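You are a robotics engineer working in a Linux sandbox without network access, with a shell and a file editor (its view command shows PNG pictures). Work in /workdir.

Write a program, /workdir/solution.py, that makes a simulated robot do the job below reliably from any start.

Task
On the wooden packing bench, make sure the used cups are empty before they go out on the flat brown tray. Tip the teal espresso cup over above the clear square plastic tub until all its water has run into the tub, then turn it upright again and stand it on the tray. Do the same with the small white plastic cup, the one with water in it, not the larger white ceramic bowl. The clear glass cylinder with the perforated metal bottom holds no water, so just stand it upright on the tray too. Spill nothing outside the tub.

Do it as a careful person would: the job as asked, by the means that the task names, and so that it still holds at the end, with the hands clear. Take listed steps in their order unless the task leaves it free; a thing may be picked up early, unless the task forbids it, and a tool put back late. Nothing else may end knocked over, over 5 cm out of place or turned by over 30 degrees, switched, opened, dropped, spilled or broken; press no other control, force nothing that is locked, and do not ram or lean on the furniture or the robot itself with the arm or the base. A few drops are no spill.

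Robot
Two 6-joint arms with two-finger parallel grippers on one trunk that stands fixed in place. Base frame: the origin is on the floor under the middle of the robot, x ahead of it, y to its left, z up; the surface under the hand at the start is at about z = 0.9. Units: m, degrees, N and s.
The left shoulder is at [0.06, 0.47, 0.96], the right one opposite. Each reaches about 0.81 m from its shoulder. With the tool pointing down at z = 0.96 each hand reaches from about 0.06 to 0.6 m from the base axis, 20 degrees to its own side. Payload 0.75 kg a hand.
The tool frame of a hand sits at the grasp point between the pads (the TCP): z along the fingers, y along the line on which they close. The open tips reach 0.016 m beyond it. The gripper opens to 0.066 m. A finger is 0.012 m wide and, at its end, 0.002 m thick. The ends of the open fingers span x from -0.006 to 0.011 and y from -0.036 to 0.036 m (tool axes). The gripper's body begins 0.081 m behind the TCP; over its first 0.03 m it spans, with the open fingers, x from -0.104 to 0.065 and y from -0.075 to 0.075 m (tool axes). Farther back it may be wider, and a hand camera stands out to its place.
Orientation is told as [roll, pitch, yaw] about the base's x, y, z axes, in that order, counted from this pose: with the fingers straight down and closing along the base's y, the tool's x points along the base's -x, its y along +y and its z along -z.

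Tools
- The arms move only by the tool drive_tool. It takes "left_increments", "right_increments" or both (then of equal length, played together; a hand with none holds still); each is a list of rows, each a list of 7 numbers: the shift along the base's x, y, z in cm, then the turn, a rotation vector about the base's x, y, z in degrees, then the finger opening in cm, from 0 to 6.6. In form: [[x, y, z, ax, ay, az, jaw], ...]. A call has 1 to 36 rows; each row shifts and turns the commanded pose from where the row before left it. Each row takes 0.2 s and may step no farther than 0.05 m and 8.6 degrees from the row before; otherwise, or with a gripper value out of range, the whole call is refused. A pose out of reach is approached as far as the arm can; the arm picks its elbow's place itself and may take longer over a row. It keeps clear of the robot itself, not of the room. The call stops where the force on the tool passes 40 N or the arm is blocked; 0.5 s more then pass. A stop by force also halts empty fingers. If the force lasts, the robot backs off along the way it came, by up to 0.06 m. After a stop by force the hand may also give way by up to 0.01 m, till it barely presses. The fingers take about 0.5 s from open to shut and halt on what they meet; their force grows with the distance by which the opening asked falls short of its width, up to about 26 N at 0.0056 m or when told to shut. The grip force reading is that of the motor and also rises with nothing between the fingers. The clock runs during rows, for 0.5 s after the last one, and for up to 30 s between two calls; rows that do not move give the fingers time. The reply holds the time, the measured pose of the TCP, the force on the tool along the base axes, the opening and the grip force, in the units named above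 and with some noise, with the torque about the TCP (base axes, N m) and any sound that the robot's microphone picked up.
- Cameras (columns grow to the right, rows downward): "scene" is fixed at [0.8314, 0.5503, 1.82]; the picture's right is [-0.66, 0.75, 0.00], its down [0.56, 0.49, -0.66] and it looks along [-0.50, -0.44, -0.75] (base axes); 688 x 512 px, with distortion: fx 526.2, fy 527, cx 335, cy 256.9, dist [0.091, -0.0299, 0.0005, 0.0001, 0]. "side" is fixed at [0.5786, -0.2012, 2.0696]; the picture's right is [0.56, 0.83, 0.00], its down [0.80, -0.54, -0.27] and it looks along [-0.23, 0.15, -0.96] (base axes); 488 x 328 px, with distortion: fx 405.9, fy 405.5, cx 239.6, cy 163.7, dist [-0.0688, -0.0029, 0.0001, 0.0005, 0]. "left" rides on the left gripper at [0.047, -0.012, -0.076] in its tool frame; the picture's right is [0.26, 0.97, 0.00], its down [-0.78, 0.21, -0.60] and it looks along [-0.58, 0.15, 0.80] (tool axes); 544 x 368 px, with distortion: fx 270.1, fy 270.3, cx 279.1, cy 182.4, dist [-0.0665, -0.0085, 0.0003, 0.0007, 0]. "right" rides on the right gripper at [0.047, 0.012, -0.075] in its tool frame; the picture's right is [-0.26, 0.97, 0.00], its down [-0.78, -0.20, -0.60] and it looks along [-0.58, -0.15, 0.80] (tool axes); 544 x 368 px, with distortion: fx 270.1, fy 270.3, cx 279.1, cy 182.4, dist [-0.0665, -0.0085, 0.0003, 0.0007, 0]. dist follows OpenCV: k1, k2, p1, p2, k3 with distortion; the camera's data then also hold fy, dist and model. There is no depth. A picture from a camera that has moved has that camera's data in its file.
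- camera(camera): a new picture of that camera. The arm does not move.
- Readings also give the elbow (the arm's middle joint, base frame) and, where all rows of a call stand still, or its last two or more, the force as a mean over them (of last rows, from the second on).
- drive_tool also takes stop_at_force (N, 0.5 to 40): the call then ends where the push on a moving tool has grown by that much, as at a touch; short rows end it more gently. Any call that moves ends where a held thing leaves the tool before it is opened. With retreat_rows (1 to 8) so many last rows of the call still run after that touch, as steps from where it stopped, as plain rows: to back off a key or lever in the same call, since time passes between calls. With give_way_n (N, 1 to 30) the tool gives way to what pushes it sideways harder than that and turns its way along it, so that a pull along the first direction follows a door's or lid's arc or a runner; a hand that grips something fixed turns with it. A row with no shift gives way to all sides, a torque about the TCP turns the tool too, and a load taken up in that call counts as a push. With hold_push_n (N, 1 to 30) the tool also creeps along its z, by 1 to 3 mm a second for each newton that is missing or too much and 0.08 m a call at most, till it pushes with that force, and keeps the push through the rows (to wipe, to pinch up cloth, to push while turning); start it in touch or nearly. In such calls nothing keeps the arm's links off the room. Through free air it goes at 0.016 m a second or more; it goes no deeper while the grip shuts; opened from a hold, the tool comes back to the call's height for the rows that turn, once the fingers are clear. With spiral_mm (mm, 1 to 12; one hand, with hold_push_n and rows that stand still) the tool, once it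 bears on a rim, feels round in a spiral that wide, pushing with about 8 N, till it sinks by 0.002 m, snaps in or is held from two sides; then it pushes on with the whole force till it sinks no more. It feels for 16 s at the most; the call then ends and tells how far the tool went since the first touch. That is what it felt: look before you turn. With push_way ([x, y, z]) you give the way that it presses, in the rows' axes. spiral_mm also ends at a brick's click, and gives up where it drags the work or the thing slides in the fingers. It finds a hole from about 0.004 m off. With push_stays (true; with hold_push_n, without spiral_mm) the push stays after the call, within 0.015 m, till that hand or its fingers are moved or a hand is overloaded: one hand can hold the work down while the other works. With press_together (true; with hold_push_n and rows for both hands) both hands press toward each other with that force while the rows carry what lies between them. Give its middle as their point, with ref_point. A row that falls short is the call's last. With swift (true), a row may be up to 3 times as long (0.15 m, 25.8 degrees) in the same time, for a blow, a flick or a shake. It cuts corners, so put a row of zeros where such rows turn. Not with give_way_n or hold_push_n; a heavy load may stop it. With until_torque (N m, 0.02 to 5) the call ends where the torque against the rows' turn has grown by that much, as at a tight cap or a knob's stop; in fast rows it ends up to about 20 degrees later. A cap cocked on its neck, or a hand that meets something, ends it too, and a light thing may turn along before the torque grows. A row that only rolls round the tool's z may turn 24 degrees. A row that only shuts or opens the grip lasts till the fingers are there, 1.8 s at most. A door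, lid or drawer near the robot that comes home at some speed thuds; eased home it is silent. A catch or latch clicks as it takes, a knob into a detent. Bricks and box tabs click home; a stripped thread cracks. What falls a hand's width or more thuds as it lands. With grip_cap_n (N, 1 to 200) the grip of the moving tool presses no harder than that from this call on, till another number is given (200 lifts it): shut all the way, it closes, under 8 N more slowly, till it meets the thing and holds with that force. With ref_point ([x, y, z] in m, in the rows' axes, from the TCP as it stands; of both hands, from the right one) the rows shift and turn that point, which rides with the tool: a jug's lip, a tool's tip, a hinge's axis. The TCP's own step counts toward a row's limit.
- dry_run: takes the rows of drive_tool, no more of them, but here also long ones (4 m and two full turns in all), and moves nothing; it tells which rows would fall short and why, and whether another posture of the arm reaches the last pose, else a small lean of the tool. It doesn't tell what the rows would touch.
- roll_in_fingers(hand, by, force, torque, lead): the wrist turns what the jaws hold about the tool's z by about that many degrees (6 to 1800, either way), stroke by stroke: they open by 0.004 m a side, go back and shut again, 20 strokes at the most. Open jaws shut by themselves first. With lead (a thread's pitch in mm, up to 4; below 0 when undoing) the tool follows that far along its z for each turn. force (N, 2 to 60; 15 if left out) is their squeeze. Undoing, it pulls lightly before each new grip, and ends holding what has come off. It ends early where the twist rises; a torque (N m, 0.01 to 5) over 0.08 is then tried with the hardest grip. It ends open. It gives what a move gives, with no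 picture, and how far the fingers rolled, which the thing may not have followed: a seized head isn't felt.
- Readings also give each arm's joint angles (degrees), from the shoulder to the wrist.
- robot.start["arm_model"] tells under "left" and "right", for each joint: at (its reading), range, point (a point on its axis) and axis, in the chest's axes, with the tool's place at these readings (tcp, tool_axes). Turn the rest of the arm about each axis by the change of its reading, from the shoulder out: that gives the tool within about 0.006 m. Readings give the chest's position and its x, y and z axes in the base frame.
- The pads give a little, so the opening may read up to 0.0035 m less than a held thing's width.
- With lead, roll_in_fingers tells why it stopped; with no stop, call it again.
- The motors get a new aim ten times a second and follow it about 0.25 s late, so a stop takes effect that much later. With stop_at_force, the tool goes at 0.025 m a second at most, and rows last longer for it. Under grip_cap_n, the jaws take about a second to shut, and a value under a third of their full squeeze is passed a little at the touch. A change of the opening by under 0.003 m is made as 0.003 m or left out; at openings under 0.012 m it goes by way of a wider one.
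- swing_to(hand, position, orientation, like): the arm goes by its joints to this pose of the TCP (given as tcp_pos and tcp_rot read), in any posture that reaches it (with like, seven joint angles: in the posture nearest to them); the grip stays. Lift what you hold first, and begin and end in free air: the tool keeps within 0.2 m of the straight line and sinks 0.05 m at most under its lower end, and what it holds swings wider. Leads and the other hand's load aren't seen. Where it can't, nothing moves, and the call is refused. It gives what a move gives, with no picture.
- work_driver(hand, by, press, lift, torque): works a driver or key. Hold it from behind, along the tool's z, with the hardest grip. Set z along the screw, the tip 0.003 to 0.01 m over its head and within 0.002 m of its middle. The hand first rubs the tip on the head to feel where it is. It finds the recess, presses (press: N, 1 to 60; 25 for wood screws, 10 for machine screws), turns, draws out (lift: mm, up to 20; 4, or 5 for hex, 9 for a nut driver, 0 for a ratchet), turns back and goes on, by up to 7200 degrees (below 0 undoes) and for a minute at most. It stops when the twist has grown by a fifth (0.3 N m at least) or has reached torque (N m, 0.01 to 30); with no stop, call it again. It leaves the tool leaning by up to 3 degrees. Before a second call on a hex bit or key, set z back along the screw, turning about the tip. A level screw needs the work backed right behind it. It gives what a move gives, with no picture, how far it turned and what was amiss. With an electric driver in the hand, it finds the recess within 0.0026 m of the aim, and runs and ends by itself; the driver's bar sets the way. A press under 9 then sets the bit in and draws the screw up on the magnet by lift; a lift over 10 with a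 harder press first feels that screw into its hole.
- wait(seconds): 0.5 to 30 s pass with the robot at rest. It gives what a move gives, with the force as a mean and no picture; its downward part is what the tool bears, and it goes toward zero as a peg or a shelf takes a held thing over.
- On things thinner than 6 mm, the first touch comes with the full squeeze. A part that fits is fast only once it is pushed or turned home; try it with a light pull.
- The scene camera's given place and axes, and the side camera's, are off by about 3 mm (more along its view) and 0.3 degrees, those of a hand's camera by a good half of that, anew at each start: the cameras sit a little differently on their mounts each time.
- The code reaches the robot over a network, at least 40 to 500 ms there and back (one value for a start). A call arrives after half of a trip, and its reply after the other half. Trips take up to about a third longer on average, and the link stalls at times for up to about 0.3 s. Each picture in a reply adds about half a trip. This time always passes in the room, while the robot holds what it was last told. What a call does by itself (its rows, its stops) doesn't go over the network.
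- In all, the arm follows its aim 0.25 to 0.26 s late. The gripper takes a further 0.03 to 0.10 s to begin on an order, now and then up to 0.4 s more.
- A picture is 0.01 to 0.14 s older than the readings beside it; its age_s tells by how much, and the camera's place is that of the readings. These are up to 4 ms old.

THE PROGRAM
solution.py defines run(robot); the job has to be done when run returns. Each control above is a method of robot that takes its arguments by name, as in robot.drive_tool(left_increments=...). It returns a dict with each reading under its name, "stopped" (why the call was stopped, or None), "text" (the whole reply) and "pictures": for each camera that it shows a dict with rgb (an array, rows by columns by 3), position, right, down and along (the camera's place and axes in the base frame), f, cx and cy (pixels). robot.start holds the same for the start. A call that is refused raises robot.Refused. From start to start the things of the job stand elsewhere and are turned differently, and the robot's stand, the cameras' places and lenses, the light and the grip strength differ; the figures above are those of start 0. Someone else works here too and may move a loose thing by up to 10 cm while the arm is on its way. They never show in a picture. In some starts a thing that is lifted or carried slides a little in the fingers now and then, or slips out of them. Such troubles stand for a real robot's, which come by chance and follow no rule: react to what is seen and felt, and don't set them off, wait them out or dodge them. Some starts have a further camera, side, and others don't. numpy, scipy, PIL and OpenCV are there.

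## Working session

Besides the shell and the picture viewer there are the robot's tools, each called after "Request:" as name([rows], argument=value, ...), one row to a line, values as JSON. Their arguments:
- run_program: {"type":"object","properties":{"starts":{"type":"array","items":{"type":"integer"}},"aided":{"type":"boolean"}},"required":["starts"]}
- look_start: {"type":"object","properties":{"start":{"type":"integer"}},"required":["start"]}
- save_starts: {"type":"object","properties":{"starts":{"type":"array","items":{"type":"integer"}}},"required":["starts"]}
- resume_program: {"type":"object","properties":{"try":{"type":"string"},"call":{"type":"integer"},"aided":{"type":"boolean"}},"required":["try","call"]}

Start 0 reads:
time_s: 0.0
left_tcp_pos: [0.3001, 0.4697, 1.1579]
left_tcp_rot: [0.1, 0.4, 0.1]
left_contact_force: [1.0, -0.3, 0.4]
left_ft_torque: [-0.02, 0.03, -0.01]
left_finger_gap: 0.066
left_gripper_force: 0.1
left_joint angles: [0.1, -19.3, 0.0, 90.8, -0.1, 108.9, 0.2]
left_elbow: [0.0171, 0.47, 1.2631]
right_tcp_pos: [0.3004, -0.4704, 1.1588]
right_tcp_rot: [-0.1, 0.3, 0.1]
right_contact_force: [-0.2, 0.5, 0.0]
right_ft_torque: [0.01, -0.02, -0.01]
right_finger_gap: 0.066
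right_gripper_force: 0.0
right_joint angles: [0.0, -19.3, 0.0, 90.7, -0.1, 108.9, -0.2]
right_elbow: [0.017, -0.47, 1.263]
chest position: [-0.0001, -0.0, 0.96]
chest axes: [[1.0, 0.0, 0.0], [0.0, 1.0, 0.0], [0.0, 0.0, 1.0]]
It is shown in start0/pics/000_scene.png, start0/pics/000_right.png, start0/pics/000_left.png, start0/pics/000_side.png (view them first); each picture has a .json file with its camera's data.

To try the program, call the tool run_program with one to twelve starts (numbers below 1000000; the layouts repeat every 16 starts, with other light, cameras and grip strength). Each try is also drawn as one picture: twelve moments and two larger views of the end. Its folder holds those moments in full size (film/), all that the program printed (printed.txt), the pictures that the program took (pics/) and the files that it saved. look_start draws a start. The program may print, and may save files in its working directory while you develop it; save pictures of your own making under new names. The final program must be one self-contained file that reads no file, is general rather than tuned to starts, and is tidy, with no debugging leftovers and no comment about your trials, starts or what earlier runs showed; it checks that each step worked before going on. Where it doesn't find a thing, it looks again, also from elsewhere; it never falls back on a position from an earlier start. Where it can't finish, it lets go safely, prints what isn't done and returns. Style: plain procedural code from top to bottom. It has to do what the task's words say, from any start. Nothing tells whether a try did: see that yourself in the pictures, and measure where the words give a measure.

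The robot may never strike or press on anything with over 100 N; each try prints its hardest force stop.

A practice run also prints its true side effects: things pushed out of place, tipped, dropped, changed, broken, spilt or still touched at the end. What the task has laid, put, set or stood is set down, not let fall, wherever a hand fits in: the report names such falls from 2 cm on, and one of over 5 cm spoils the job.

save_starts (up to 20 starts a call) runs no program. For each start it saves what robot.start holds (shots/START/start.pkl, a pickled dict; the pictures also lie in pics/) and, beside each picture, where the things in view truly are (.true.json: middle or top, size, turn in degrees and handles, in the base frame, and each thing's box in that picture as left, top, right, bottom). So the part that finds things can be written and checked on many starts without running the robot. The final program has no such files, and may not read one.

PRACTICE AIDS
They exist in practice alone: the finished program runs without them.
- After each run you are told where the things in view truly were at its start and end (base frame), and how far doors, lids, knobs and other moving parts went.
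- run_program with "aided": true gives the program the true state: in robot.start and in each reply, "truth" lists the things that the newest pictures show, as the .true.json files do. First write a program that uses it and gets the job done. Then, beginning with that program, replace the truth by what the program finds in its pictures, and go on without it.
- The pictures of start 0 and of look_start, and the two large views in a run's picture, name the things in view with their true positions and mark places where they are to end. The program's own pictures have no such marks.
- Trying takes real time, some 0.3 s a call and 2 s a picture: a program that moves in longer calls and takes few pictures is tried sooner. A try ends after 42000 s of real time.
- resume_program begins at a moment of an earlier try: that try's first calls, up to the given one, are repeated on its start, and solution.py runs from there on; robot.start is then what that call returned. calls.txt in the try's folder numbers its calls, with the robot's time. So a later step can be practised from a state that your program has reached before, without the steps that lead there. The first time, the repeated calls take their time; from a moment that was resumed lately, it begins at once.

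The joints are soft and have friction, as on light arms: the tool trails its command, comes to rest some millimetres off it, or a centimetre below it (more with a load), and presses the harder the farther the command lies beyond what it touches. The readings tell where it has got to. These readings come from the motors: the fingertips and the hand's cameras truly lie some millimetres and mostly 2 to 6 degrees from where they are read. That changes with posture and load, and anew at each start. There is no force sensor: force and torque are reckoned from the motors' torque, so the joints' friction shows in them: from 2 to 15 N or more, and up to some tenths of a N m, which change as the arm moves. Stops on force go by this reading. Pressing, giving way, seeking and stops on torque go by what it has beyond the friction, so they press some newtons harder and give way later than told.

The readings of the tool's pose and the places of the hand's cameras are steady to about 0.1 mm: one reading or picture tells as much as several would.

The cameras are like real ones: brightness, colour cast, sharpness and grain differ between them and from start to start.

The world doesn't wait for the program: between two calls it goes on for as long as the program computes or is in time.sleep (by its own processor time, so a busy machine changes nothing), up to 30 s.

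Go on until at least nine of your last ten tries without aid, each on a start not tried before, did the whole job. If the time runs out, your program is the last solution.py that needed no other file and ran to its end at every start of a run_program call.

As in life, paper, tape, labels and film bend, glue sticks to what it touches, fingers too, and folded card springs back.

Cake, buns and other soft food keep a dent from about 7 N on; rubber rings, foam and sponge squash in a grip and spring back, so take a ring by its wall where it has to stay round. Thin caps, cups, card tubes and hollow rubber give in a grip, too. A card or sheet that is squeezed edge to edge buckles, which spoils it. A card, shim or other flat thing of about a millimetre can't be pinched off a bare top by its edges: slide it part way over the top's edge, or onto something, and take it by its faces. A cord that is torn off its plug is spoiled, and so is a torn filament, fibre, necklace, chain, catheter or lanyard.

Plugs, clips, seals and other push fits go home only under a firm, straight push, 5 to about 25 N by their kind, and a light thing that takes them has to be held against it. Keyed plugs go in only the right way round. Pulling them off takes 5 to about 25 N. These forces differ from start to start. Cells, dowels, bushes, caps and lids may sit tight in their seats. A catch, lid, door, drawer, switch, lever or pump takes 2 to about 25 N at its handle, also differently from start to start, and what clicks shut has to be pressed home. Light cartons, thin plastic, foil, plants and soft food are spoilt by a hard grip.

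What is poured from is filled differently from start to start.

```bash
cd /workdir; ls -laR . | head -50; cat start0/pics/*.json; nproc; python3 -c "import cv2, scipy, numpy; print(cv2.__version__, scipy.__version__, numpy.__version__)"
```

```text
.:
total 16
drwxr-xr-x  4 agent agent 4096 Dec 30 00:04 .
drwxr-xr-x 22 root  root  4096 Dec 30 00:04 ..
drwxr-xr-x  2 agent agent 4096 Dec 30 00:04 pics
drwxr-xr-x  3 agent agent 4096 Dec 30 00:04 start0

./pics:
total 8
drwxr-xr-x 2 agent agent 4096 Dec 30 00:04 .
drwxr-xr-x 4 agent agent 4096 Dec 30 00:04 ..

./start0:
total 12
drwxr-xr-x 3 agent agent 4096 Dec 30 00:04 .
drwxr-xr-x 4 agent agent 4096 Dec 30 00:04 ..
drwxr-xr-x 2 agent agent 4096 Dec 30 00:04 pics

./start0/pics:
total 1348
drwxr-xr-x 2 agent agent   4096 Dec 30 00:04 .
drwxr-xr-x 3 agent agent   4096 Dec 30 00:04 ..
-rw-r--r-- 1 agent agent    277 Jan  1  1970 000_left.json
-rw-r--r-- 1 agent agent 277394 Jan  1  1970 000_left.png
-rw-r--r-- 1 agent agent    280 Jan  1  1970 000_right.json
-rw-r--r-- 1 agent agent 306962 Jan  1  1970 000_right.png
-rw-r--r-- 1 agent agent    273 Jan  1  1970 000_scene.json
-rw-r--r-- 1 agent agent 514053 Jan  1  1970 000_scene.png
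-rw-r--r-- 1 agent agent    276 Jan  1  1970 000_side.json
-rw-r--r-- 1 agent agent 252596 Jan  1  1970 000_side.png
{"position": [0.2535, 0.4579, 1.2337], "right": [-0.2573, 0.9664, 0.0031], "down": [0.7797, 0.2057, 0.5914], "along": [0.5709, 0.1545, -0.8064], "f": 270.1, "cx": 279.1, "cy": 182.4, "fy": 270.3, "dist": [-0.0665, -0.0085, 0.0003, 0.0007, 0], "model": "radial", "age_s": 0.035}{"position": [0.2536, -0.4587, 1.2334], "right": [0.2549, 0.9669, -0.0031], "down": [0.7784, -0.2033, 0.5941], "along": [0.5738, -0.1538, -0.8045], "f": 270.1, "cx": 279.1, "cy": 182.4, "fy": 270.3, "dist": [-0.0665, -0.0085, 0.0003, 0.0007, 0], "model": "radial", "age_s": 0.036}{"position": [0.8314, 0.5503, 1.82], "right": [-0.6586, 0.7525, 0.0], "down": [0.5632, 0.4929, -0.6632], "along": [-0.4991, -0.4368, -0.7484], "f": 526.2, "cx": 335.0, "cy": 256.9, "fy": 527.0, "dist": [0.091, -0.0299, 0.0005, 0.0001, 0], "model": "radial", "age_s": 0.066}{"position": [0.5786, -0.2012, 2.0696], "right": [0.5592, 0.829, 0.0], "down": [0.7971, -0.5377, -0.2747], "along": [-0.2277, 0.1536, -0.9615], "f": 405.9, "cx": 239.6, "cy": 163.7, "fy": 405.5, "dist": [-0.0688, -0.0029, 0.0001, 0.0005, 0], "model": "radial", "age_s": 0.077}2
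4.12.0 1.16.1 2.3.5
```

View /workdir/start0/pics/000_scene.png

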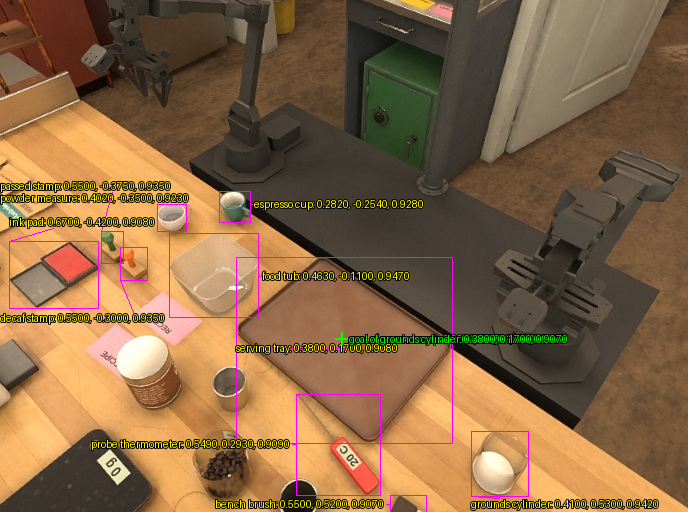

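View /workdir/start0/pics/000_side.png

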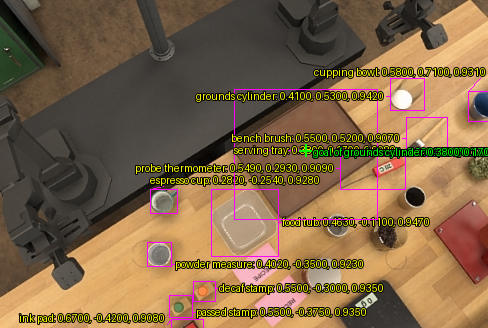

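View /workdir/start0/pics/000_left.png

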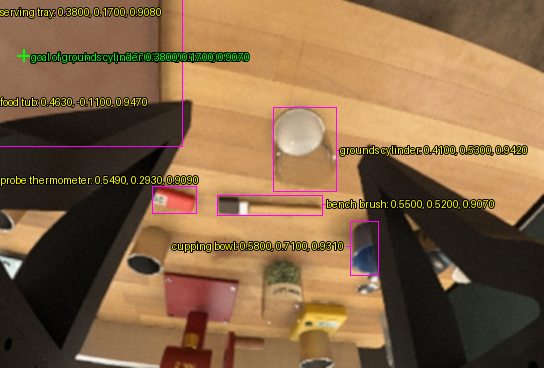

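View /workdir/start0/pics/000_right.png

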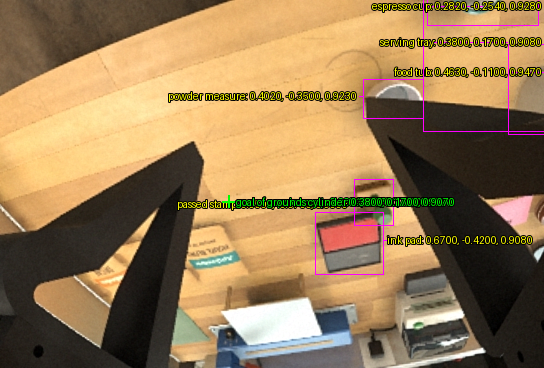

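Request:
save_starts(starts=[0,1,2,3,4,5,6,7,8,9,10,11,12,13,14,15])

```text
shots/0: start.pkl, pics/000_scene.true.json, pics/000_right.true.json, pics/000_left.true.json, pics/000_side.true.json
shots/1: start.pkl, pics/000_scene.true.json, pics/000_right.true.json, pics/000_left.true.json, pics/000_side.true.json
shots/2: start.pkl, pics/000_scene.true.json, pics/000_right.true.json, pics/000_left.true.json, pics/000_side.true.json
shots/3: start.pkl, pics/000_scene.true.json, pics/000_right.true.json, pics/000_left.true.json, pics/000_side.true.json
shots/4: start.pkl, pics/000_scene.true.json, pics/000_right.true.json, pics/000_left.true.json, pics/000_side.true.json
shots/5: start.pkl, pics/000_scene.true.json, pics/000_right.true.json, pics/000_left.true.json, pics/000_side.true.json
shots/6: start.pkl, pics/000_scene.true.json, pics/000_right.true.json, pics/000_left.true.json, pics/000_side.true.json
shots/7: start.pkl, pics/000_scene.true.json, pics/000_right.true.json, pics/000_left.true.json, pics/000_side.true.json
shots/8: start.pkl, pics/000_scene.true.json, pics/000_right.true.json, pics/000_left.true.json, pics/000_side.true.json
shots/9: start.pkl, pics/000_scene.true.json, pics/000_right.true.json, pics/000_left.true.json, pics/000_side.true.json
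shots/10: start.pkl, pics/000_scene.true.json, pics/000_right.true.json, pics/000_left.true.json, pics/000_side.true.json
shots/11: start.pkl, pics/000_scene.true.json, pics/000_right.true.json, pics/000_left.true.json, pics/000_side.true.json
shots/12: start.pkl, pics/000_scene.true.json, pics/000_right.true.json, pics/000_left.true.json, pics/000_side.true.json
shots/13: start.pkl, pics/000_scene.true.json, pics/000_right.true.json, pics/000_left.true.json, pics/000_side.true.json
shots/14: start.pkl, pics/000_scene.true.json, pics/000_right.true.json, pics/000_left.true.json, pics/000_side.true.json
shots/15: start.pkl, pics/000_scene.true.json, pics/000_right.true.json, pics/000_left.true.json, pics/000_side.true.json
```

```bash
cd /workdir; ls shots/0 shots/0/pics; cat shots/0/pics/000_scene.true.json; echo; cat shots/0/pics/000_side.true.json; python3 -c "
import pickle
d=pickle.load(open('shots/0/start.pkl','rb'))
for k,v in d.items():
    if k=='pictures':
        for c,p in v.items(): print(c,{a:(b if a!='rgb' else b.shape) for a,b in p.items()})
    else: print(k,repr(v))
"
```

```text
shots/0:
pics
start.pkl

shots/0/pics:
000_left.json
000_left.png
000_left.true.json
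000_right.json
000_right.png
000_right.true.json
000_scene.json
000_scene.png
000_scene.true.json
000_side.json
000_side.png
000_side.true.json
{"time_s": 0.0, "things": [{"name": "espresso cup", "centre": [0.282, -0.254, 0.928], "size": [0.088, 0.061, 0.056], "yaw": 96.0, "tilt": 0, "foot_top_z": [0.9, 0.956], "box": [219, 191, 250, 222]}, {"name": "food tub", "centre": [0.463, -0.11, 0.947], "size": [0.145, 0.145, 0.095], "yaw": 90.0, "tilt": 0, "foot_top_z": [0.9, 0.995], "box": [169, 233, 258, 317]}, {"name": "serving tray", "centre": [0.38, 0.17, 0.908], "size": [0.36, 0.27, 0.016], "yaw": 90.0, "tilt": 0, "foot_top_z": [0.9, 0.916], "box": [236, 257, 452, 443]}, {"name": "powder measure", "centre": [0.402, -0.35, 0.923], "size": [0.064, 0.064, 0.045], "yaw": -29.0, "tilt": 0, "foot_top_z": [0.9, 0.945], "box": [157, 204, 186, 231]}, {"name": "grounds cylinder", "centre": [0.41, 0.53, 0.942], "size": [0.07, 0.07, 0.085], "yaw": 100.0, "tilt": 0, "foot_top_z": [0.9, 0.985], "box": [471, 431, 528, 496]}, {"name": "passed stamp", "centre": [0.55, -0.375, 0.935], "size": [0.054, 0.032, 0.07], "yaw": -90.0, "tilt": 0, "foot_top_z": [0.9, 0.97], "box": [101, 231, 123, 263]}, {"name": "bench brush", "centre": [0.55, 0.52, 0.907], "size": [0.17, 0.032, 0.014], "yaw": -82.0, "tilt": 0, "foot_top_z": [0.9, 0.914], "box": [390, 495, 426, 518]}, {"name": "probe thermometer", "centre": [0.549, 0.293, 0.909], "size": [0.215, 0.032, 0.018], "yaw": -100.0, "tilt": 0, "foot_top_z": [0.9, 0.918], "box": [296, 394, 380, 495]}, {"name": "decaf stamp", "centre": [0.55, -0.3, 0.935], "size": [0.054, 0.032, 0.07], "yaw": -90.0, "tilt": 0, "foot_top_z": [0.9, 0.97], "box": [120, 247, 147, 280]}, {"name": "cupping bowl", "centre": [0.58, 0.71, 0.931], "size": [0.088, 0.084, 0.061], "yaw": -90.0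, "tilt": 0, "foot_top_z": [0.9, 0.961]}, {"name": "ink pad", "centre": [0.67, -0.42, 0.908], "size": [0.11, 0.144, 0.016], "yaw": -90.0, "tilt": 0, "foot_top_z": [0.9, 0.916], "box": [9, 241, 98, 308]}]}
{"time_s": 0.0, "things": [{"name": "espresso cup", "centre": [0.282, -0.254, 0.928], "size": [0.088, 0.061, 0.056], "yaw": 96.0, "tilt": 0, "foot_top_z": [0.9, 0.956], "box": [150, 189, 177, 213]}, {"name": "food tub", "centre": [0.463, -0.11, 0.947], "size": [0.145, 0.145, 0.095], "yaw": 90.0, "tilt": 0, "foot_top_z": [0.9, 0.995], "box": [211, 189, 278, 256]}, {"name": "serving tray", "centre": [0.38, 0.17, 0.908], "size": [0.36, 0.27, 0.016], "yaw": 90.0, "tilt": 0, "foot_top_z": [0.9, 0.916], "box": [234, 89, 377, 219]}, {"name": "powder measure", "centre": [0.402, -0.35, 0.923], "size": [0.064, 0.064, 0.045], "yaw": -29.0, "tilt": 0, "foot_top_z": [0.9, 0.945], "box": [147, 242, 171, 266]}, {"name": "grounds cylinder", "centre": [0.41, 0.53, 0.942], "size": [0.07, 0.07, 0.085], "yaw": 100.0, "tilt": 0, "foot_top_z": [0.9, 0.985], "box": [390, 78, 424, 110]}, {"name": "passed stamp", "centre": [0.55, -0.375, 0.935], "size": [0.054, 0.032, 0.07], "yaw": -90.0, "tilt": 0, "foot_top_z": [0.9, 0.97], "box": [169, 295, 192, 317]}, {"name": "bench brush", "centre": [0.55, 0.52, 0.907], "size": [0.17, 0.032, 0.014], "yaw": -82.0, "tilt": 0, "foot_top_z": [0.9, 0.914], "box": [406, 117, 447, 156]}, {"name": "probe thermometer", "centre": [0.549, 0.293, 0.909], "size": [0.215, 0.032, 0.018], "yaw": -100.0, "tilt": 0, "foot_top_z": [0.9, 0.918], "box": [340, 156, 405, 189]}, {"name": "decaf stamp", "centre": [0.55, -0.3, 0.935], "size": [0.054, 0.032, 0.07], "yaw": -90.0, "tilt": 0, "foot_top_z": [0.9, 0.97], "box": [193, 281, 215, 301]}, {"name": "cupping bowl", "centre": [0.58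, 0.71, 0.931], "size": [0.088, 0.084, 0.061], "yaw": -90.0, "tilt": 0, "foot_top_z": [0.9, 0.961], "box": [468, 91, 492, 121]}, {"name": "ink pad", "centre": [0.67, -0.42, 0.908], "size": [0.11, 0.144, 0.016], "yaw": -90.0, "tilt": 0, "foot_top_z": [0.9, 0.916], "box": [171, 319, 203, 335]}]}stopped None
text 'time_s: 0.0\nleft_tcp_pos: [0.3001, 0.4697, 1.1579]\nleft_tcp_rot: [0.1, 0.4, 0.1]\nleft_contact_force: [1.0, -0.3, 0.4]\nleft_ft_torque: [-0.02, 0.03, -0.01]\nleft_finger_gap: 0.066\nleft_gripper_force: 0.1\nleft_joint angles: [0.1, -19.3, 0.0, 90.8, -0.1, 108.9, 0.2]\nleft_elbow: [0.0171, 0.47, 1.2631]\nright_tcp_pos: [0.3004, -0.4704, 1.1588]\nright_tcp_rot: [-0.1, 0.3, 0.1]\nright_contact_force: [-0.2, 0.5, 0.0]\nright_ft_torque: [0.01, -0.02, -0.01]\nright_finger_gap: 0.066\nright_gripper_force: 0.0\nright_joint angles: [0.0, -19.3, 0.0, 90.7, -0.1, 108.9, -0.2]\nright_elbow: [0.017, -0.47, 1.263]\nchest position: [-0.0001, -0.0, 0.96]\nchest axes: [[1.0, 0.0, 0.0], [0.0, 1.0, 0.0], [0.0, 0.0, 1.0]]'
time_s 0.0
left_tcp_pos [0.3001, 0.4697, 1.1579]
left_tcp_rot [0.1, 0.4, 0.1]
left_contact_force [1.0, -0.3, 0.4]
left_ft_torque [-0.02, 0.03, -0.01]
left_finger_gap 0.066
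left_gripper_force 0.1
left_joint angles [0.1, -19.3, 0.0, 90.8, -0.1, 108.9, 0.2]
left_elbow [0.0171, 0.47, 1.2631]
right_tcp_pos [0.3004, -0.4704, 1.1588]
right_tcp_rot [-0.1, 0.3, 0.1]
right_contact_force [-0.2, 0.5, 0.0]
right_ft_torque [0.01, -0.02, -0.01]
right_finger_gap 0.066
right_gripper_force 0.0
right_joint angles [0.0, -19.3, 0.0, 90.7, -0.1, 108.9, -0.2]
right_elbow [0.017, -0.47, 1.263]
chest position [-0.0001, -0.0, 0.96]
chest axes [[1.0, 0.0, 0.0], [0.0, 1.0, 0.0], [0.0, 0.0, 1.0]]
scene {'position': array([0.8314, 0.5503, 1.82  ]), 'right': array([-0.6586,  0.7525,  0.    ]), 'down': array([ 0.5632,  0.4929, -0.6632]), 'along': array([-0.4991, -0.4368, -0.7484]), 'f': 526.2, 'cx': 335.0, 'cy': 256.9, 'fy': 527.0, 'dist': array([ 0.091 , -0.0299,  0.0005,  0.0001,  0.    ]), 'model': 'radial', 'age_s': 0.066, 'rgb': (512, 688, 3)}
right {'position': array([ 0.2536, -0.4587,  1.2334]), 'right': array([ 0.2549,  0.9669, -0.0031]), 'down': array([ 0.7784, -0.2033,  0.5941]), 'along': array([ 0.5738, -0.1538, -0.8045]), 'f': 270.1, 'cx': 279.1, 'cy': 182.4, 'fy': 270.3, 'dist': array([-0.0665, -0.0085,  0.0003,  0.0007,  0.    ]), 'model': 'radial', 'age_s': 0.036, 'rgb': (368, 544, 3)}
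left {'position': array([0.2535, 0.4579, 1.2337]), 'right': array([-0.2573,  0.9664,  0.0031]), 'down': array([0.7797, 0.2057, 0.5914]), 'along': array([ 0.5709,  0.1545, -0.8064]), 'f': 270.1, 'cx': 279.1, 'cy': 182.4, 'fy': 270.3, 'dist': array([-0.0665, -0.0085,  0.0003,  0.0007,  0.    ]), 'model': 'radial', 'age_s': 0.035, 'rgb': (368, 544, 3)}
side {'position': array([ 0.5786, -0.2012,  2.0696]), 'right': array([0.5592, 0.829 , 0.    ]), 'down': array([ 0.7971, -0.5377, -0.2747]), 'along': array([-0.2277,  0.1536, -0.9615]), 'f': 405.9, 'cx': 239.6, 'cy': 163.7, 'fy': 405.5, 'dist': array([-0.0688, -0.0029,  0.0001,  0.0005,  0.    ]), 'model': 'radial', 'age_s': 0.077, 'rgb': (328, 488, 3)}
arm_model {'left': {'at': [0.11, -19.26, 0.0, 90.85, -0.08, 108.88, 0.18], 'range': [[-175.0, 175.0], [-104.0, 70.0], [0.0, 0.0], [2.0, 178.0], [-175.0, 175.0], [-105.0, 126.0], [-175.0, 175.0]], 'point': [[0.06, 0.47, -0.048], [0.06, 0.47, 0.0], [0.06, 0.47, 0.0], [0.0173, 0.4701, 0.3029], [0.207, 0.4697, 0.366], [0.3019, 0.4695, 0.3976], [0.301, 0.4697, 0.2929]], 'axis': [[0.0, 0.0, -1.0], [0.002, 1.0, 0.0], [0.0, 0.0, 0.0], [0.002, 1.0, 0.0], [-0.9488, 0.0019, -0.3159], [0.0016, 1.0, 0.0013], [0.0082, -0.0013, 1.0]], 'slides': [False, False, False, False, False, False, False], 'tcp': [0.3003, 0.4698, 0.1979], 'tool_axes': [[-1.0, -0.0023, 0.0074], [-0.0023, 1.0, 0.0013], [-0.0074, 0.0013, -1.0]]}, 'right': {'at': [-0.01, -19.3, 0.0, 90.72, -0.13, 108.9, -0.22], 'range': [[-175.0, 175.0], [-104.0, 70.0], [0.0, 0.0], [2.0, 178.0], [-175.0, 175.0], [-105.0, 126.0], [-175.0, 175.0]], 'point': [[0.06, -0.47, -0.0481], [0.06, -0.47, 0.0], [0.06, -0.47, 0.0], [0.017, -0.47, 0.3028], [0.2066, -0.47, 0.3666], [0.3014, -0.47, 0.3984], [0.3008, -0.4702, 0.2937]], 'axis': [[0.0, 0.0, 1.0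], [0.0001, 1.0, 0.0], [0.0, 0.0, 0.0], [0.0001, 1.0, 0.0], [0.9478, -0.0001, 0.3187], [0.0008, 1.0, -0.0021], [-0.0055, -0.0021, -1.0]], 'slides': [False, False, False, False, False, False, False], 'tcp': [0.3004, -0.4704, 0.1987], 'tool_axes': [[-1.0, -0.0022, 0.0047], [-0.0022, 1.0, -0.0021], [-0.0047, -0.0021, -1.0]]}}
```

```bash
cd /workdir; mkdir -p dev; cat > dev/summ.py <<'E'
import json,glob,pickle,sys
import numpy as np
for s in map(int,sys.argv[1:]):
    d=pickle.load(open(f'shots/{s}/start.pkl','rb'))
    th={}
    for f in glob.glob(f'shots/{s}/pics/*.true.json'):
        for t in json.load(open(f))['things']: th[t['name']]=t
    print('start',s,list(d['pictures']), d['left_tcp_pos'],d['right_tcp_pos'],d['chest position'],d['chest axes'][0])
    for c in ('scene','side'):
        if c in d['pictures']:
            p=d['pictures'][c]; print('   ',c,p['position'],p['along'],p['f'],p['rgb'].shape)
    for n in ['espresso cup','powder measure','grounds cylinder','food tub','serving tray','cupping bowl']:
        t=th.get(n)
        print('   ',n,t and (t['centre'],t['size'],t['yaw'],t['foot_top_z']))
    print('    others',[ (n,t['centre'][:2]) for n,t in th.items() if n not in ['espresso cup','powder measure','grounds cylinder','food tub','serving tray','cupping bowl']])
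E
python3 dev/summ.py $(seq 0 15)
```

```text
start 0 ['scene', 'right', 'left', 'side'] [0.3001, 0.4697, 1.1579] [0.3004, -0.4704, 1.1588] [-0.0001, -0.0, 0.96] [1.0, 0.0, 0.0]
    scene [0.8314 0.5503 1.82  ] [-0.4991 -0.4368 -0.7484] 526.2 (512, 688, 3)
    side [ 0.5786 -0.2012  2.0696] [-0.2277  0.1536 -0.9615] 405.9 (328, 488, 3)
    espresso cup ([0.282, -0.254, 0.928], [0.088, 0.061, 0.056], 96.0, [0.9, 0.956])
    powder measure ([0.402, -0.35, 0.923], [0.064, 0.064, 0.045], -29.0, [0.9, 0.945])
    grounds cylinder ([0.41, 0.53, 0.942], [0.07, 0.07, 0.085], 100.0, [0.9, 0.985])
    food tub ([0.463, -0.11, 0.947], [0.145, 0.145, 0.095], 90.0, [0.9, 0.995])
    serving tray ([0.38, 0.17, 0.908], [0.36, 0.27, 0.016], 90.0, [0.9, 0.916])
    cupping bowl ([0.58, 0.71, 0.931], [0.088, 0.084, 0.061], -90.0, [0.9, 0.961])
    others [('passed stamp', [0.55, -0.375]), ('bench brush', [0.55, 0.52]), ('probe thermometer', [0.549, 0.293]), ('decaf stamp', [0.55, -0.3]), ('ink pad', [0.67, -0.42])]
start 1 ['scene', 'right', 'left', 'side'] [0.3004, 0.4702, 1.1585] [0.3005, -0.4695, 1.158] [0.0002, -0.0001, 0.96] [1.0, 0.0, 0.0]
    scene [0.2737 0.5415 1.9545] [ 0.1168 -0.536  -0.8361] 455.6 (512, 688, 3)
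    side [0.6763 0.1015 2.1115] [-0.2721 -0.1192 -0.9549] 364.1 (328, 488, 3)
    espresso cup ([0.513, -0.496, 0.928], [0.088, 0.061, 0.056], -80.0, [0.9, 0.956])
    powder measure ([0.518, -0.396, 0.923], [0.064, 0.064, 0.045], 5.0, [0.9, 0.945])
    grounds cylinder ([0.46, 0.374, 0.942], [0.07, 0.07, 0.085], 91.0, [0.9, 0.985])
    food tub ([0.546, -0.265, 0.947], [0.145, 0.145, 0.095], 90.0, [0.9, 0.995])
    serving tray ([0.48, 0.02, 0.908], [0.36, 0.27, 0.016], 90.0, [0.9, 0.916])
    cupping bowl None
    others [('decaf stamp', [0.65, -0.45]), ('passed stamp', [0.65, -0.525]), ('bench brush', [0.65, 0.37])]
start 2 ['scene', 'right', 'left', 'side'] [0.3003, 0.4697, 1.158] [0.3004, -0.4702, 1.1582] [-0.0001, -0.0, 0.96] [1.0, 0.0, 0.0]
    scene [1.0488 0.462  1.6718] [-0.7072 -0.4196 -0.569 ] 550.3 (512, 688, 3)
    side [ 0.5039 -0.1345  2.1135] [-0.1483  0.0298 -0.9885] 415.9 (328, 488, 3)
    espresso cup ([0.391, -0.442, 0.928], [0.088, 0.061, 0.056], -6.0, [0.9, 0.956])
    powder measure ([0.5, -0.427, 0.923], [0.064, 0.064, 0.045], -168.0, [0.9, 0.945])
    grounds cylinder ([0.511, 0.283, 0.942], [0.07, 0.07, 0.085], 1.0, [0.9, 0.985])
    food tub ([0.449, -0.272, 0.947], [0.145, 0.145, 0.095], -67.0, [0.9, 0.995])
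    serving tray ([0.43, 0.02, 0.908], [0.36, 0.27, 0.016], 90.0, [0.9, 0.916])
    cupping bowl ([0.63, 0.665, 0.931], [0.088, 0.084, 0.061], -90.0, [0.9, 0.961])
    others [('decaf stamp', [0.6, -0.45]), ('passed stamp', [0.6, -0.525]), ('bench brush', [0.6, 0.37])]
start 3 ['scene', 'right', 'left', 'side'] [0.3, 0.4698, 1.1585] [0.3007, -0.4697, 1.158] [-0.0, 0.0, 0.96] [1.0, 0.0, 0.0]
    scene [0.8662 0.4324 1.9337] [-0.4171 -0.4345 -0.7983] 603.4 (512, 688, 3)
    side [ 0.0184 -0.0253  2.0857] [ 0.3631  0.0256 -0.9314] 375.7 (328, 488, 3)
    espresso cup ([0.439, -0.403, 0.928], [0.088, 0.061, 0.056], 72.0, [0.9, 0.956])
    powder measure ([0.577, -0.453, 0.923], [0.064, 0.064, 0.045], 19.0, [0.9, 0.945])
    grounds cylinder ([0.419, 0.402, 0.942], [0.07, 0.07, 0.085], 69.0, [0.9, 0.985])
    food tub ([0.49, -0.2, 0.947], [0.145, 0.145, 0.095], 90.0, [0.9, 0.995])
    serving tray ([0.48, 0.07, 0.908], [0.36, 0.27, 0.016], 90.0, [0.9, 0.916])
    cupping bowl None
    others [('passed stamp', [0.65, -0.475]), ('decaf stamp', [0.65, -0.4]), ('bench brush', [0.65, 0.42])]
start 4 ['scene', 'right', 'left', 'side'] [0.3001, 0.4701, 1.1579] [0.3, -0.4704, 1.158] [0.0, 0.0001, 0.9599] [1.0, 0.0, 0.0]
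    scene [ 1.1313 -0.4508  1.7359] [-0.6601  0.3017 -0.688 ] 594.8 (512, 688, 3)
    side [0.7196 0.2194 2.0933] [-0.3346 -0.2487 -0.9089] 378.0 (328, 488, 3)
    espresso cup ([0.395, -0.461, 0.928], [0.088, 0.061, 0.056], 162.0, [0.9, 0.956])
    powder measure ([0.575, -0.488, 0.923], [0.064, 0.064, 0.045], 25.0, [0.9, 0.945])
    grounds cylinder ([0.496, 0.275, 0.942], [0.07, 0.07, 0.085], 43.0, [0.9, 0.985])
    food tub ([0.55, -0.274, 0.947], [0.145, 0.145, 0.095], 4.0, [0.9, 0.995])
    serving tray ([0.48, 0.02, 0.908], [0.36, 0.27, 0.016], 90.0, [0.9, 0.916])
    cupping bowl None
    others [('decaf stamp', [0.65, -0.45]), ('passed stamp', [0.65, -0.525]), ('bench brush', [0.65, 0.37])]
start 5 ['scene', 'right', 'left', 'side'] [0.3, 0.4698, 1.1586] [0.3005, -0.4702, 1.1581] [0.0001, -0.0001, 0.96] [1.0, 0.0, 0.0]
    scene [1.1745 0.0904 1.7486] [-0.7792 -0.1301 -0.6132] 506.7 (512, 688, 3)
    side [0.5659 0.0466 2.1544] [-0.1853 -0.1739 -0.9672] 362.6 (328, 488, 3)
    espresso cup ([0.361, -0.454, 0.928], [0.088, 0.061, 0.056], 34.0, [0.9, 0.956])
    powder measure ([0.518, -0.495, 0.923], [0.064, 0.064, 0.045], 158.0, [0.9, 0.945])
    grounds cylinder ([0.386, 0.358, 0.942], [0.07, 0.07, 0.085], -4.0, [0.9, 0.985])
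    food tub ([0.489, -0.282, 0.947], [0.145, 0.145, 0.095], -4.0, [0.9, 0.995])
    serving tray ([0.43, 0.02, 0.908], [0.36, 0.27, 0.016], 90.0, [0.9, 0.916])
    cupping bowl ([0.63, 0.665, 0.931], [0.088, 0.084, 0.061], -90.0, [0.9, 0.961])
    others [('decaf stamp', [0.6, -0.45]), ('passed stamp', [0.6, -0.525]), ('bench brush', [0.6, 0.37])]
start 6 ['scene', 'right', 'left', 'side'] [0.3002, 0.4697, 1.158] [0.3002, -0.4704, 1.1581] [0.0001, -0.0, 0.9601] [1.0, 0.0, 0.0]
    scene [0.8339 0.1882 1.9688] [-0.5486 -0.2067 -0.8101] 521.3 (512, 688, 3)
    side [0.118  0.3106 2.0729] [ 0.0988 -0.3315 -0.9383] 276.8 (328, 488, 3)
    espresso cup ([0.32, -0.52, 0.928], [0.088, 0.061, 0.056], -57.0, [0.9, 0.956])
    powder measure ([0.428, -0.481, 0.923], [0.064, 0.064, 0.045], 53.0, [0.9, 0.945])
    grounds cylinder ([0.307, 0.405, 0.942], [0.07, 0.07, 0.085], -126.0, [0.9, 0.985])
    food tub ([0.417, -0.261, 0.947], [0.145, 0.145, 0.095], 176.0, [0.9, 0.995])
    serving tray ([0.38, 0.02, 0.908], [0.36, 0.27, 0.016], 90.0, [0.9, 0.916])
    cupping bowl ([0.58, 0.665, 0.931], [0.088, 0.084, 0.061], -90.0, [0.9, 0.961])
    others [('decaf stamp', [0.55, -0.45]), ('passed stamp', [0.55, -0.525]), ('bench brush', [0.55, 0.37]), ('index card', [0.58, -0.29]), ('ink pad', [0.67, -0.57])]
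start 7 ['scene', 'right', 'left', 'side'] [0.3006, 0.4695, 1.1582] [0.3, -0.4697, 1.1586] [-0.0001, 0.0001, 0.96] [1.0, 0.0, 0.0]
    scene [ 0.9495 -0.0165  1.8852] [-0.6136  0.0114 -0.7896] 545.6 (512, 688, 3)
    side [4.0000e-04 1.6360e-01 2.0456e+00] [ 0.3573 -0.1533 -0.9213] 399.6 (328, 488, 3)
    espresso cup ([0.343, -0.276, 0.928], [0.088, 0.061, 0.056], -20.0, [0.9, 0.956])
    powder measure ([0.487, -0.229, 0.923], [0.064, 0.064, 0.045], 68.0, [0.9, 0.945])
    grounds cylinder ([0.409, 0.46, 0.942], [0.07, 0.07, 0.085], -154.0, [0.9, 0.985])
    food tub ([0.439, -0.067, 0.947], [0.145, 0.145, 0.095], 88.0, [0.9, 0.995])
    serving tray ([0.43, 0.22, 0.908], [0.36, 0.27, 0.016], 90.0, [0.9, 0.916])
    cupping bowl None
    others [('bench brush', [0.6, 0.57]), ('probe thermometer', [0.599, 0.343]), ('passed stamp', [0.6, -0.325]), ('decaf stamp', [0.6, -0.25])]
start 8 ['scene', 'right', 'left', 'side'] [0.3005, 0.4702, 1.1582] [0.3004, -0.4699, 1.1587] [-0.0, -0.0001, 0.96] [1.0, 0.0, 0.0]
    scene [ 1.4658 -0.034   1.8138] [-0.8512  0.0131 -0.5247] 681.0 (512, 688, 3)
    side [ 1.6990e-01 -2.0000e-04  2.1348e+00] [ 0.1323 -0.0188 -0.991 ] 404.0 (328, 488, 3)
    espresso cup ([0.381, -0.454, 0.928], [0.088, 0.061, 0.056], -84.0, [0.9, 0.956])
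    powder measure ([0.325, -0.339, 0.923], [0.064, 0.064, 0.045], 66.0, [0.9, 0.945])
    grounds cylinder ([0.337, 0.452, 0.942], [0.07, 0.07, 0.085], -76.0, [0.9, 0.985])
    food tub ([0.39, -0.2, 0.947], [0.145, 0.145, 0.095], 90.0, [0.9, 0.995])
    serving tray ([0.38, 0.07, 0.908], [0.36, 0.27, 0.016], 90.0, [0.9, 0.916])
    cupping bowl ([0.58, 0.715, 0.931], [0.088, 0.084, 0.061], -90.0, [0.9, 0.961])
    others [('passed stamp', [0.55, -0.475]), ('decaf stamp', [0.55, -0.4]), ('bench brush', [0.55, 0.42]), ('probe thermometer', [0.549, 0.193]), ('ink pad', [0.67, -0.52]), ('index card', [0.58, -0.24])]
start 9 ['scene', 'right', 'left', 'side'] [0.3001, 0.4702, 1.1578] [0.3005, -0.4696, 1.1585] [0.0, 0.0001, 0.9601] [1.0, 0.0, 0.0]
    scene [0.9651 0.7476 2.1203] [-0.4115 -0.5124 -0.7537] 681.0 (512, 688, 3)
    side [0.7721 0.1003 2.0784] [-0.3779 -0.1197 -0.9181] 362.0 (328, 488, 3)
    espresso cup ([0.389, -0.469, 0.928], [0.088, 0.061, 0.056], -170.0, [0.9, 0.956])
    powder measure ([0.565, -0.452, 0.923], [0.064, 0.064, 0.045], 71.0, [0.9, 0.945])
    grounds cylinder ([0.507, 0.43, 0.942], [0.07, 0.07, 0.085], 42.0, [0.9, 0.985])
    food tub ([0.464, -0.274, 0.947], [0.145, 0.145, 0.095], -14.0, [0.9, 0.995])
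    serving tray ([0.48, 0.07, 0.908], [0.36, 0.27, 0.016], 90.0, [0.9, 0.916])
    cupping bowl None
    others [('passed stamp', [0.65, -0.475]), ('decaf stamp', [0.65, -0.4]), ('bench brush', [0.65, 0.42])]
start 10 ['scene', 'right', 'left', 'side'] [0.3006, 0.4699, 1.1581] [0.3002, -0.4698, 1.1581] [0.0, 0.0003, 0.96] [1.0, 0.0, 0.0]
    scene [ 0.9518 -0.1895  1.97  ] [-0.5662  0.0934 -0.819 ] 531.4 (512, 688, 3)
    side [0.4415 0.1484 2.1615] [-0.068  -0.222  -0.9727] 321.4 (328, 488, 3)
    espresso cup ([0.346, -0.501, 0.928], [0.088, 0.061, 0.056], -84.0, [0.9, 0.956])
    powder measure ([0.47, -0.53, 0.923], [0.064, 0.064, 0.045], -53.0, [0.9, 0.945])
    grounds cylinder ([0.472, 0.263, 0.942], [0.07, 0.07, 0.085], -68.0, [0.9, 0.985])
    food tub ([0.4, -0.289, 0.947], [0.145, 0.145, 0.095], 164.0, [0.9, 0.995])
    serving tray ([0.407, 0.003, 0.908], [0.36, 0.27, 0.016], -88.0, [0.9, 0.916])
    cupping bowl ([0.63, 0.615, 0.931], [0.088, 0.084, 0.061], -90.0, [0.9, 0.961])
    others [('decaf stamp', [0.6, -0.5]), ('passed stamp', [0.6, -0.575]), ('bench brush', [0.6, 0.32]), ('index card', [0.63, -0.34])]
start 11 ['scene', 'right', 'left', 'side'] [0.3003, 0.4697, 1.1585] [0.3008, -0.4699, 1.1581] [0.0, -0.0, 0.96] [1.0, 0.0, 0.0]
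    scene [-0.2049  0.6165  1.7604] [ 0.4665 -0.5619 -0.6831] 480.9 (512, 688, 3)
    side [-0.0409  0.0251  2.0704] [ 0.3742 -0.0233 -0.9271] 377.1 (328, 488, 3)
    espresso cup ([0.312, -0.357, 0.928], [0.088, 0.061, 0.056], 73.0, [0.9, 0.956])
    powder measure ([0.403, -0.252, 0.923], [0.064, 0.064, 0.045], 69.0, [0.9, 0.945])
    grounds cylinder ([0.32, 0.491, 0.942], [0.07, 0.07, 0.085], -43.0, [0.9, 0.985])
    food tub ([0.448, -0.104, 0.947], [0.145, 0.145, 0.095], 98.0, [0.9, 0.995])
    serving tray ([0.38, 0.17, 0.908], [0.36, 0.27, 0.016], 90.0, [0.9, 0.916])
    cupping bowl ([0.58, 0.71, 0.931], [0.088, 0.084, 0.061], -90.0, [0.9, 0.961])
    others [('passed stamp', [0.55, -0.375]), ('bench brush', [0.55, 0.52]), ('probe thermometer', [0.549, 0.293]), ('decaf stamp', [0.55, -0.3]), ('ink pad', [0.67, -0.42])]
start 12 ['scene', 'right', 'left', 'side'] [0.3002, 0.4698, 1.1583] [0.3004, -0.4697, 1.1583] [-0.0, -0.0002, 0.96] [1.0, 0.0, 0.0]
    scene [0.7082 0.3812 1.9189] [-0.4089 -0.4138 -0.8134] 569.2 (512, 688, 3)
    side [ 0.0174 -0.2763  2.0311] [ 0.2275  0.113  -0.9672] 412.2 (328, 488, 3)
    espresso cup ([0.292, -0.433, 0.928], [0.088, 0.061, 0.056], -10.0, [0.9, 0.956])
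    powder measure ([0.43, -0.377, 0.923], [0.064, 0.064, 0.045], -69.0, [0.9, 0.945])
    grounds cylinder ([0.335, 0.354, 0.942], [0.07, 0.07, 0.085], -47.0, [0.9, 0.985])
    food tub ([0.39, -0.2, 0.947], [0.145, 0.145, 0.095], 90.0, [0.9, 0.995])
    serving tray ([0.38, 0.07, 0.908], [0.36, 0.27, 0.016], 90.0, [0.9, 0.916])
    cupping bowl ([0.58, 0.715, 0.931], [0.088, 0.084, 0.061], -90.0, [0.9, 0.961])
    others [('passed stamp', [0.55, -0.475]), ('decaf stamp', [0.55, -0.4]), ('bench brush', [0.55, 0.42]), ('probe thermometer', [0.549, 0.193]), ('ink pad', [0.67, -0.52]), ('index card', [0.58, -0.24])]
start 13 ['scene', 'right', 'left', 'side'] [0.3004, 0.4701, 1.1584] [0.3006, -0.4699, 1.1584] [-0.0001, -0.0, 0.9599] [1.0, 0.0, 0.0]
    scene [ 1.2452 -0.2287  1.7394] [-0.7829  0.1008 -0.6139] 541.1 (512, 688, 3)
    side [ 0.7212 -0.009   2.1426] [-0.3277 -0.0587 -0.943 ] 350.5 (328, 488, 3)
    espresso cup ([0.413, -0.466, 0.928], [0.088, 0.061, 0.056], 96.0, [0.9, 0.956])
    powder measure ([0.554, -0.538, 0.923], [0.064, 0.064, 0.045], -55.0, [0.9, 0.945])
    grounds cylinder ([0.435, 0.224, 0.942], [0.07, 0.07, 0.085], 162.0, [0.9, 0.985])
    food tub ([0.49, -0.3, 0.947], [0.145, 0.145, 0.095], 90.0, [0.9, 0.995])
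    serving tray ([0.48, -0.03, 0.908], [0.36, 0.27, 0.016], 90.0, [0.9, 0.916])
    cupping bowl ([0.68, 0.51, 0.931], [0.088, 0.084, 0.061], -90.0, [0.9, 0.961])
    others [('decaf stamp', [0.65, -0.5]), ('passed stamp', [0.65, -0.575])]
start 14 ['scene', 'right', 'left', 'side'] [0.3002, 0.4699, 1.1583] [0.3005, -0.4701, 1.1581] [0.0001, -0.0001, 0.96] [1.0, 0.0, 0.0]
    scene [0.3871 0.5934 1.9536] [-0.0362 -0.5746 -0.8177] 490.6 (512, 688, 3)
    side [-0.0164  0.0821  2.0869] [ 0.4034 -0.081  -0.9114] 387.5 (328, 488, 3)
    espresso cup ([0.393, -0.419, 0.928], [0.088, 0.061, 0.056], -27.0, [0.9, 0.956])
    powder measure ([0.505, -0.482, 0.923], [0.064, 0.064, 0.045], -79.0, [0.9, 0.945])
    grounds cylinder ([0.422, 0.311, 0.942], [0.07, 0.07, 0.085], 40.0, [0.9, 0.985])
    food tub ([0.428, -0.277, 0.947], [0.145, 0.145, 0.095], 179.0, [0.9, 0.995])
    serving tray ([0.43, 0.02, 0.908], [0.36, 0.27, 0.016], 90.0, [0.9, 0.916])
    cupping bowl ([0.63, 0.665, 0.931], [0.088, 0.084, 0.061], -90.0, [0.9, 0.961])
    others [('decaf stamp', [0.6, -0.45]), ('passed stamp', [0.6, -0.525]), ('bench brush', [0.6, 0.37])]
start 15 ['scene', 'right', 'left', 'side'] [0.3002, 0.4705, 1.1582] [0.3006, -0.4697, 1.1583] [0.0001, 0.0001, 0.9601] [1.0, 0.0, 0.0]
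    scene [0.9918 0.1559 1.8607] [-0.6574 -0.1365 -0.7411] 553.2 (512, 688, 3)
    side [-0.0333  0.0073  2.0486] [ 0.4078 -0.0107 -0.913 ] 370.0 (328, 488, 3)
    espresso cup ([0.387, -0.414, 0.928], [0.088, 0.061, 0.056], 143.0, [0.9, 0.956])
    powder measure ([0.459, -0.276, 0.923], [0.064, 0.064, 0.045], 1.0, [0.9, 0.945])
    grounds cylinder ([0.355, 0.458, 0.942], [0.07, 0.07, 0.085], -17.0, [0.9, 0.985])
    food tub ([0.458, -0.153, 0.947], [0.145, 0.145, 0.095], -177.0, [0.9, 0.995])
    serving tray ([0.4, 0.199, 0.908], [0.36, 0.27, 0.016], -91.0, [0.9, 0.916])
    cupping bowl ([0.63, 0.66, 0.931], [0.088, 0.084, 0.061], -90.0, [0.9, 0.961])
    others [('passed stamp', [0.6, -0.425]), ('bench brush', [0.6, 0.47]), ('decaf stamp', [0.6, -0.35]), ('probe thermometer', [0.599, 0.243])]
```

```bash
cd /workdir; cat > dev/mont.py <<'E'
import sys,cv2,numpy as np
def mont(files,out,cols,w=None):
    ims=[cv2.imread(f) for f in files]
    if w: ims=[cv2.resize(i,(w,int(i.shape[0]*w/i.shape[1])),interpolation=cv2.INTER_AREA if w<i.shape[1] else cv2.INTER_CUBIC) for i in ims]
    H=max(i.shape[0] for i in ims);W=max(i.shape[1] for i in ims)
    rows=(len(ims)+cols-1)//cols
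    M=np.zeros((rows*H,cols*W,3),np.uint8)
    for k,i in enumerate(ims):
        M[k//cols*H:k//cols*H+i.shape[0],k%cols*W:k%cols*W+i.shape[1]]=i
    cv2.imwrite(out,M)
if __name__=='__main__':
    mont(sys.argv[4:],sys.argv[1],int(sys.argv[2]),int(sys.argv[3]) or None)
E
python3 dev/mont.py dev/m1.png 2 0 shots/{0,1,2,3}/pics/000_scene.png;python3 dev/mont.py dev/m2.png 3 0 shots/{4,5,6,7,8,9}/pics/000_scene.png;python3 dev/mont.py dev/m3.png 3 0 shots/{10,11,12,13,14,15}/pics/000_scene.png
```

```text
(no output)
```

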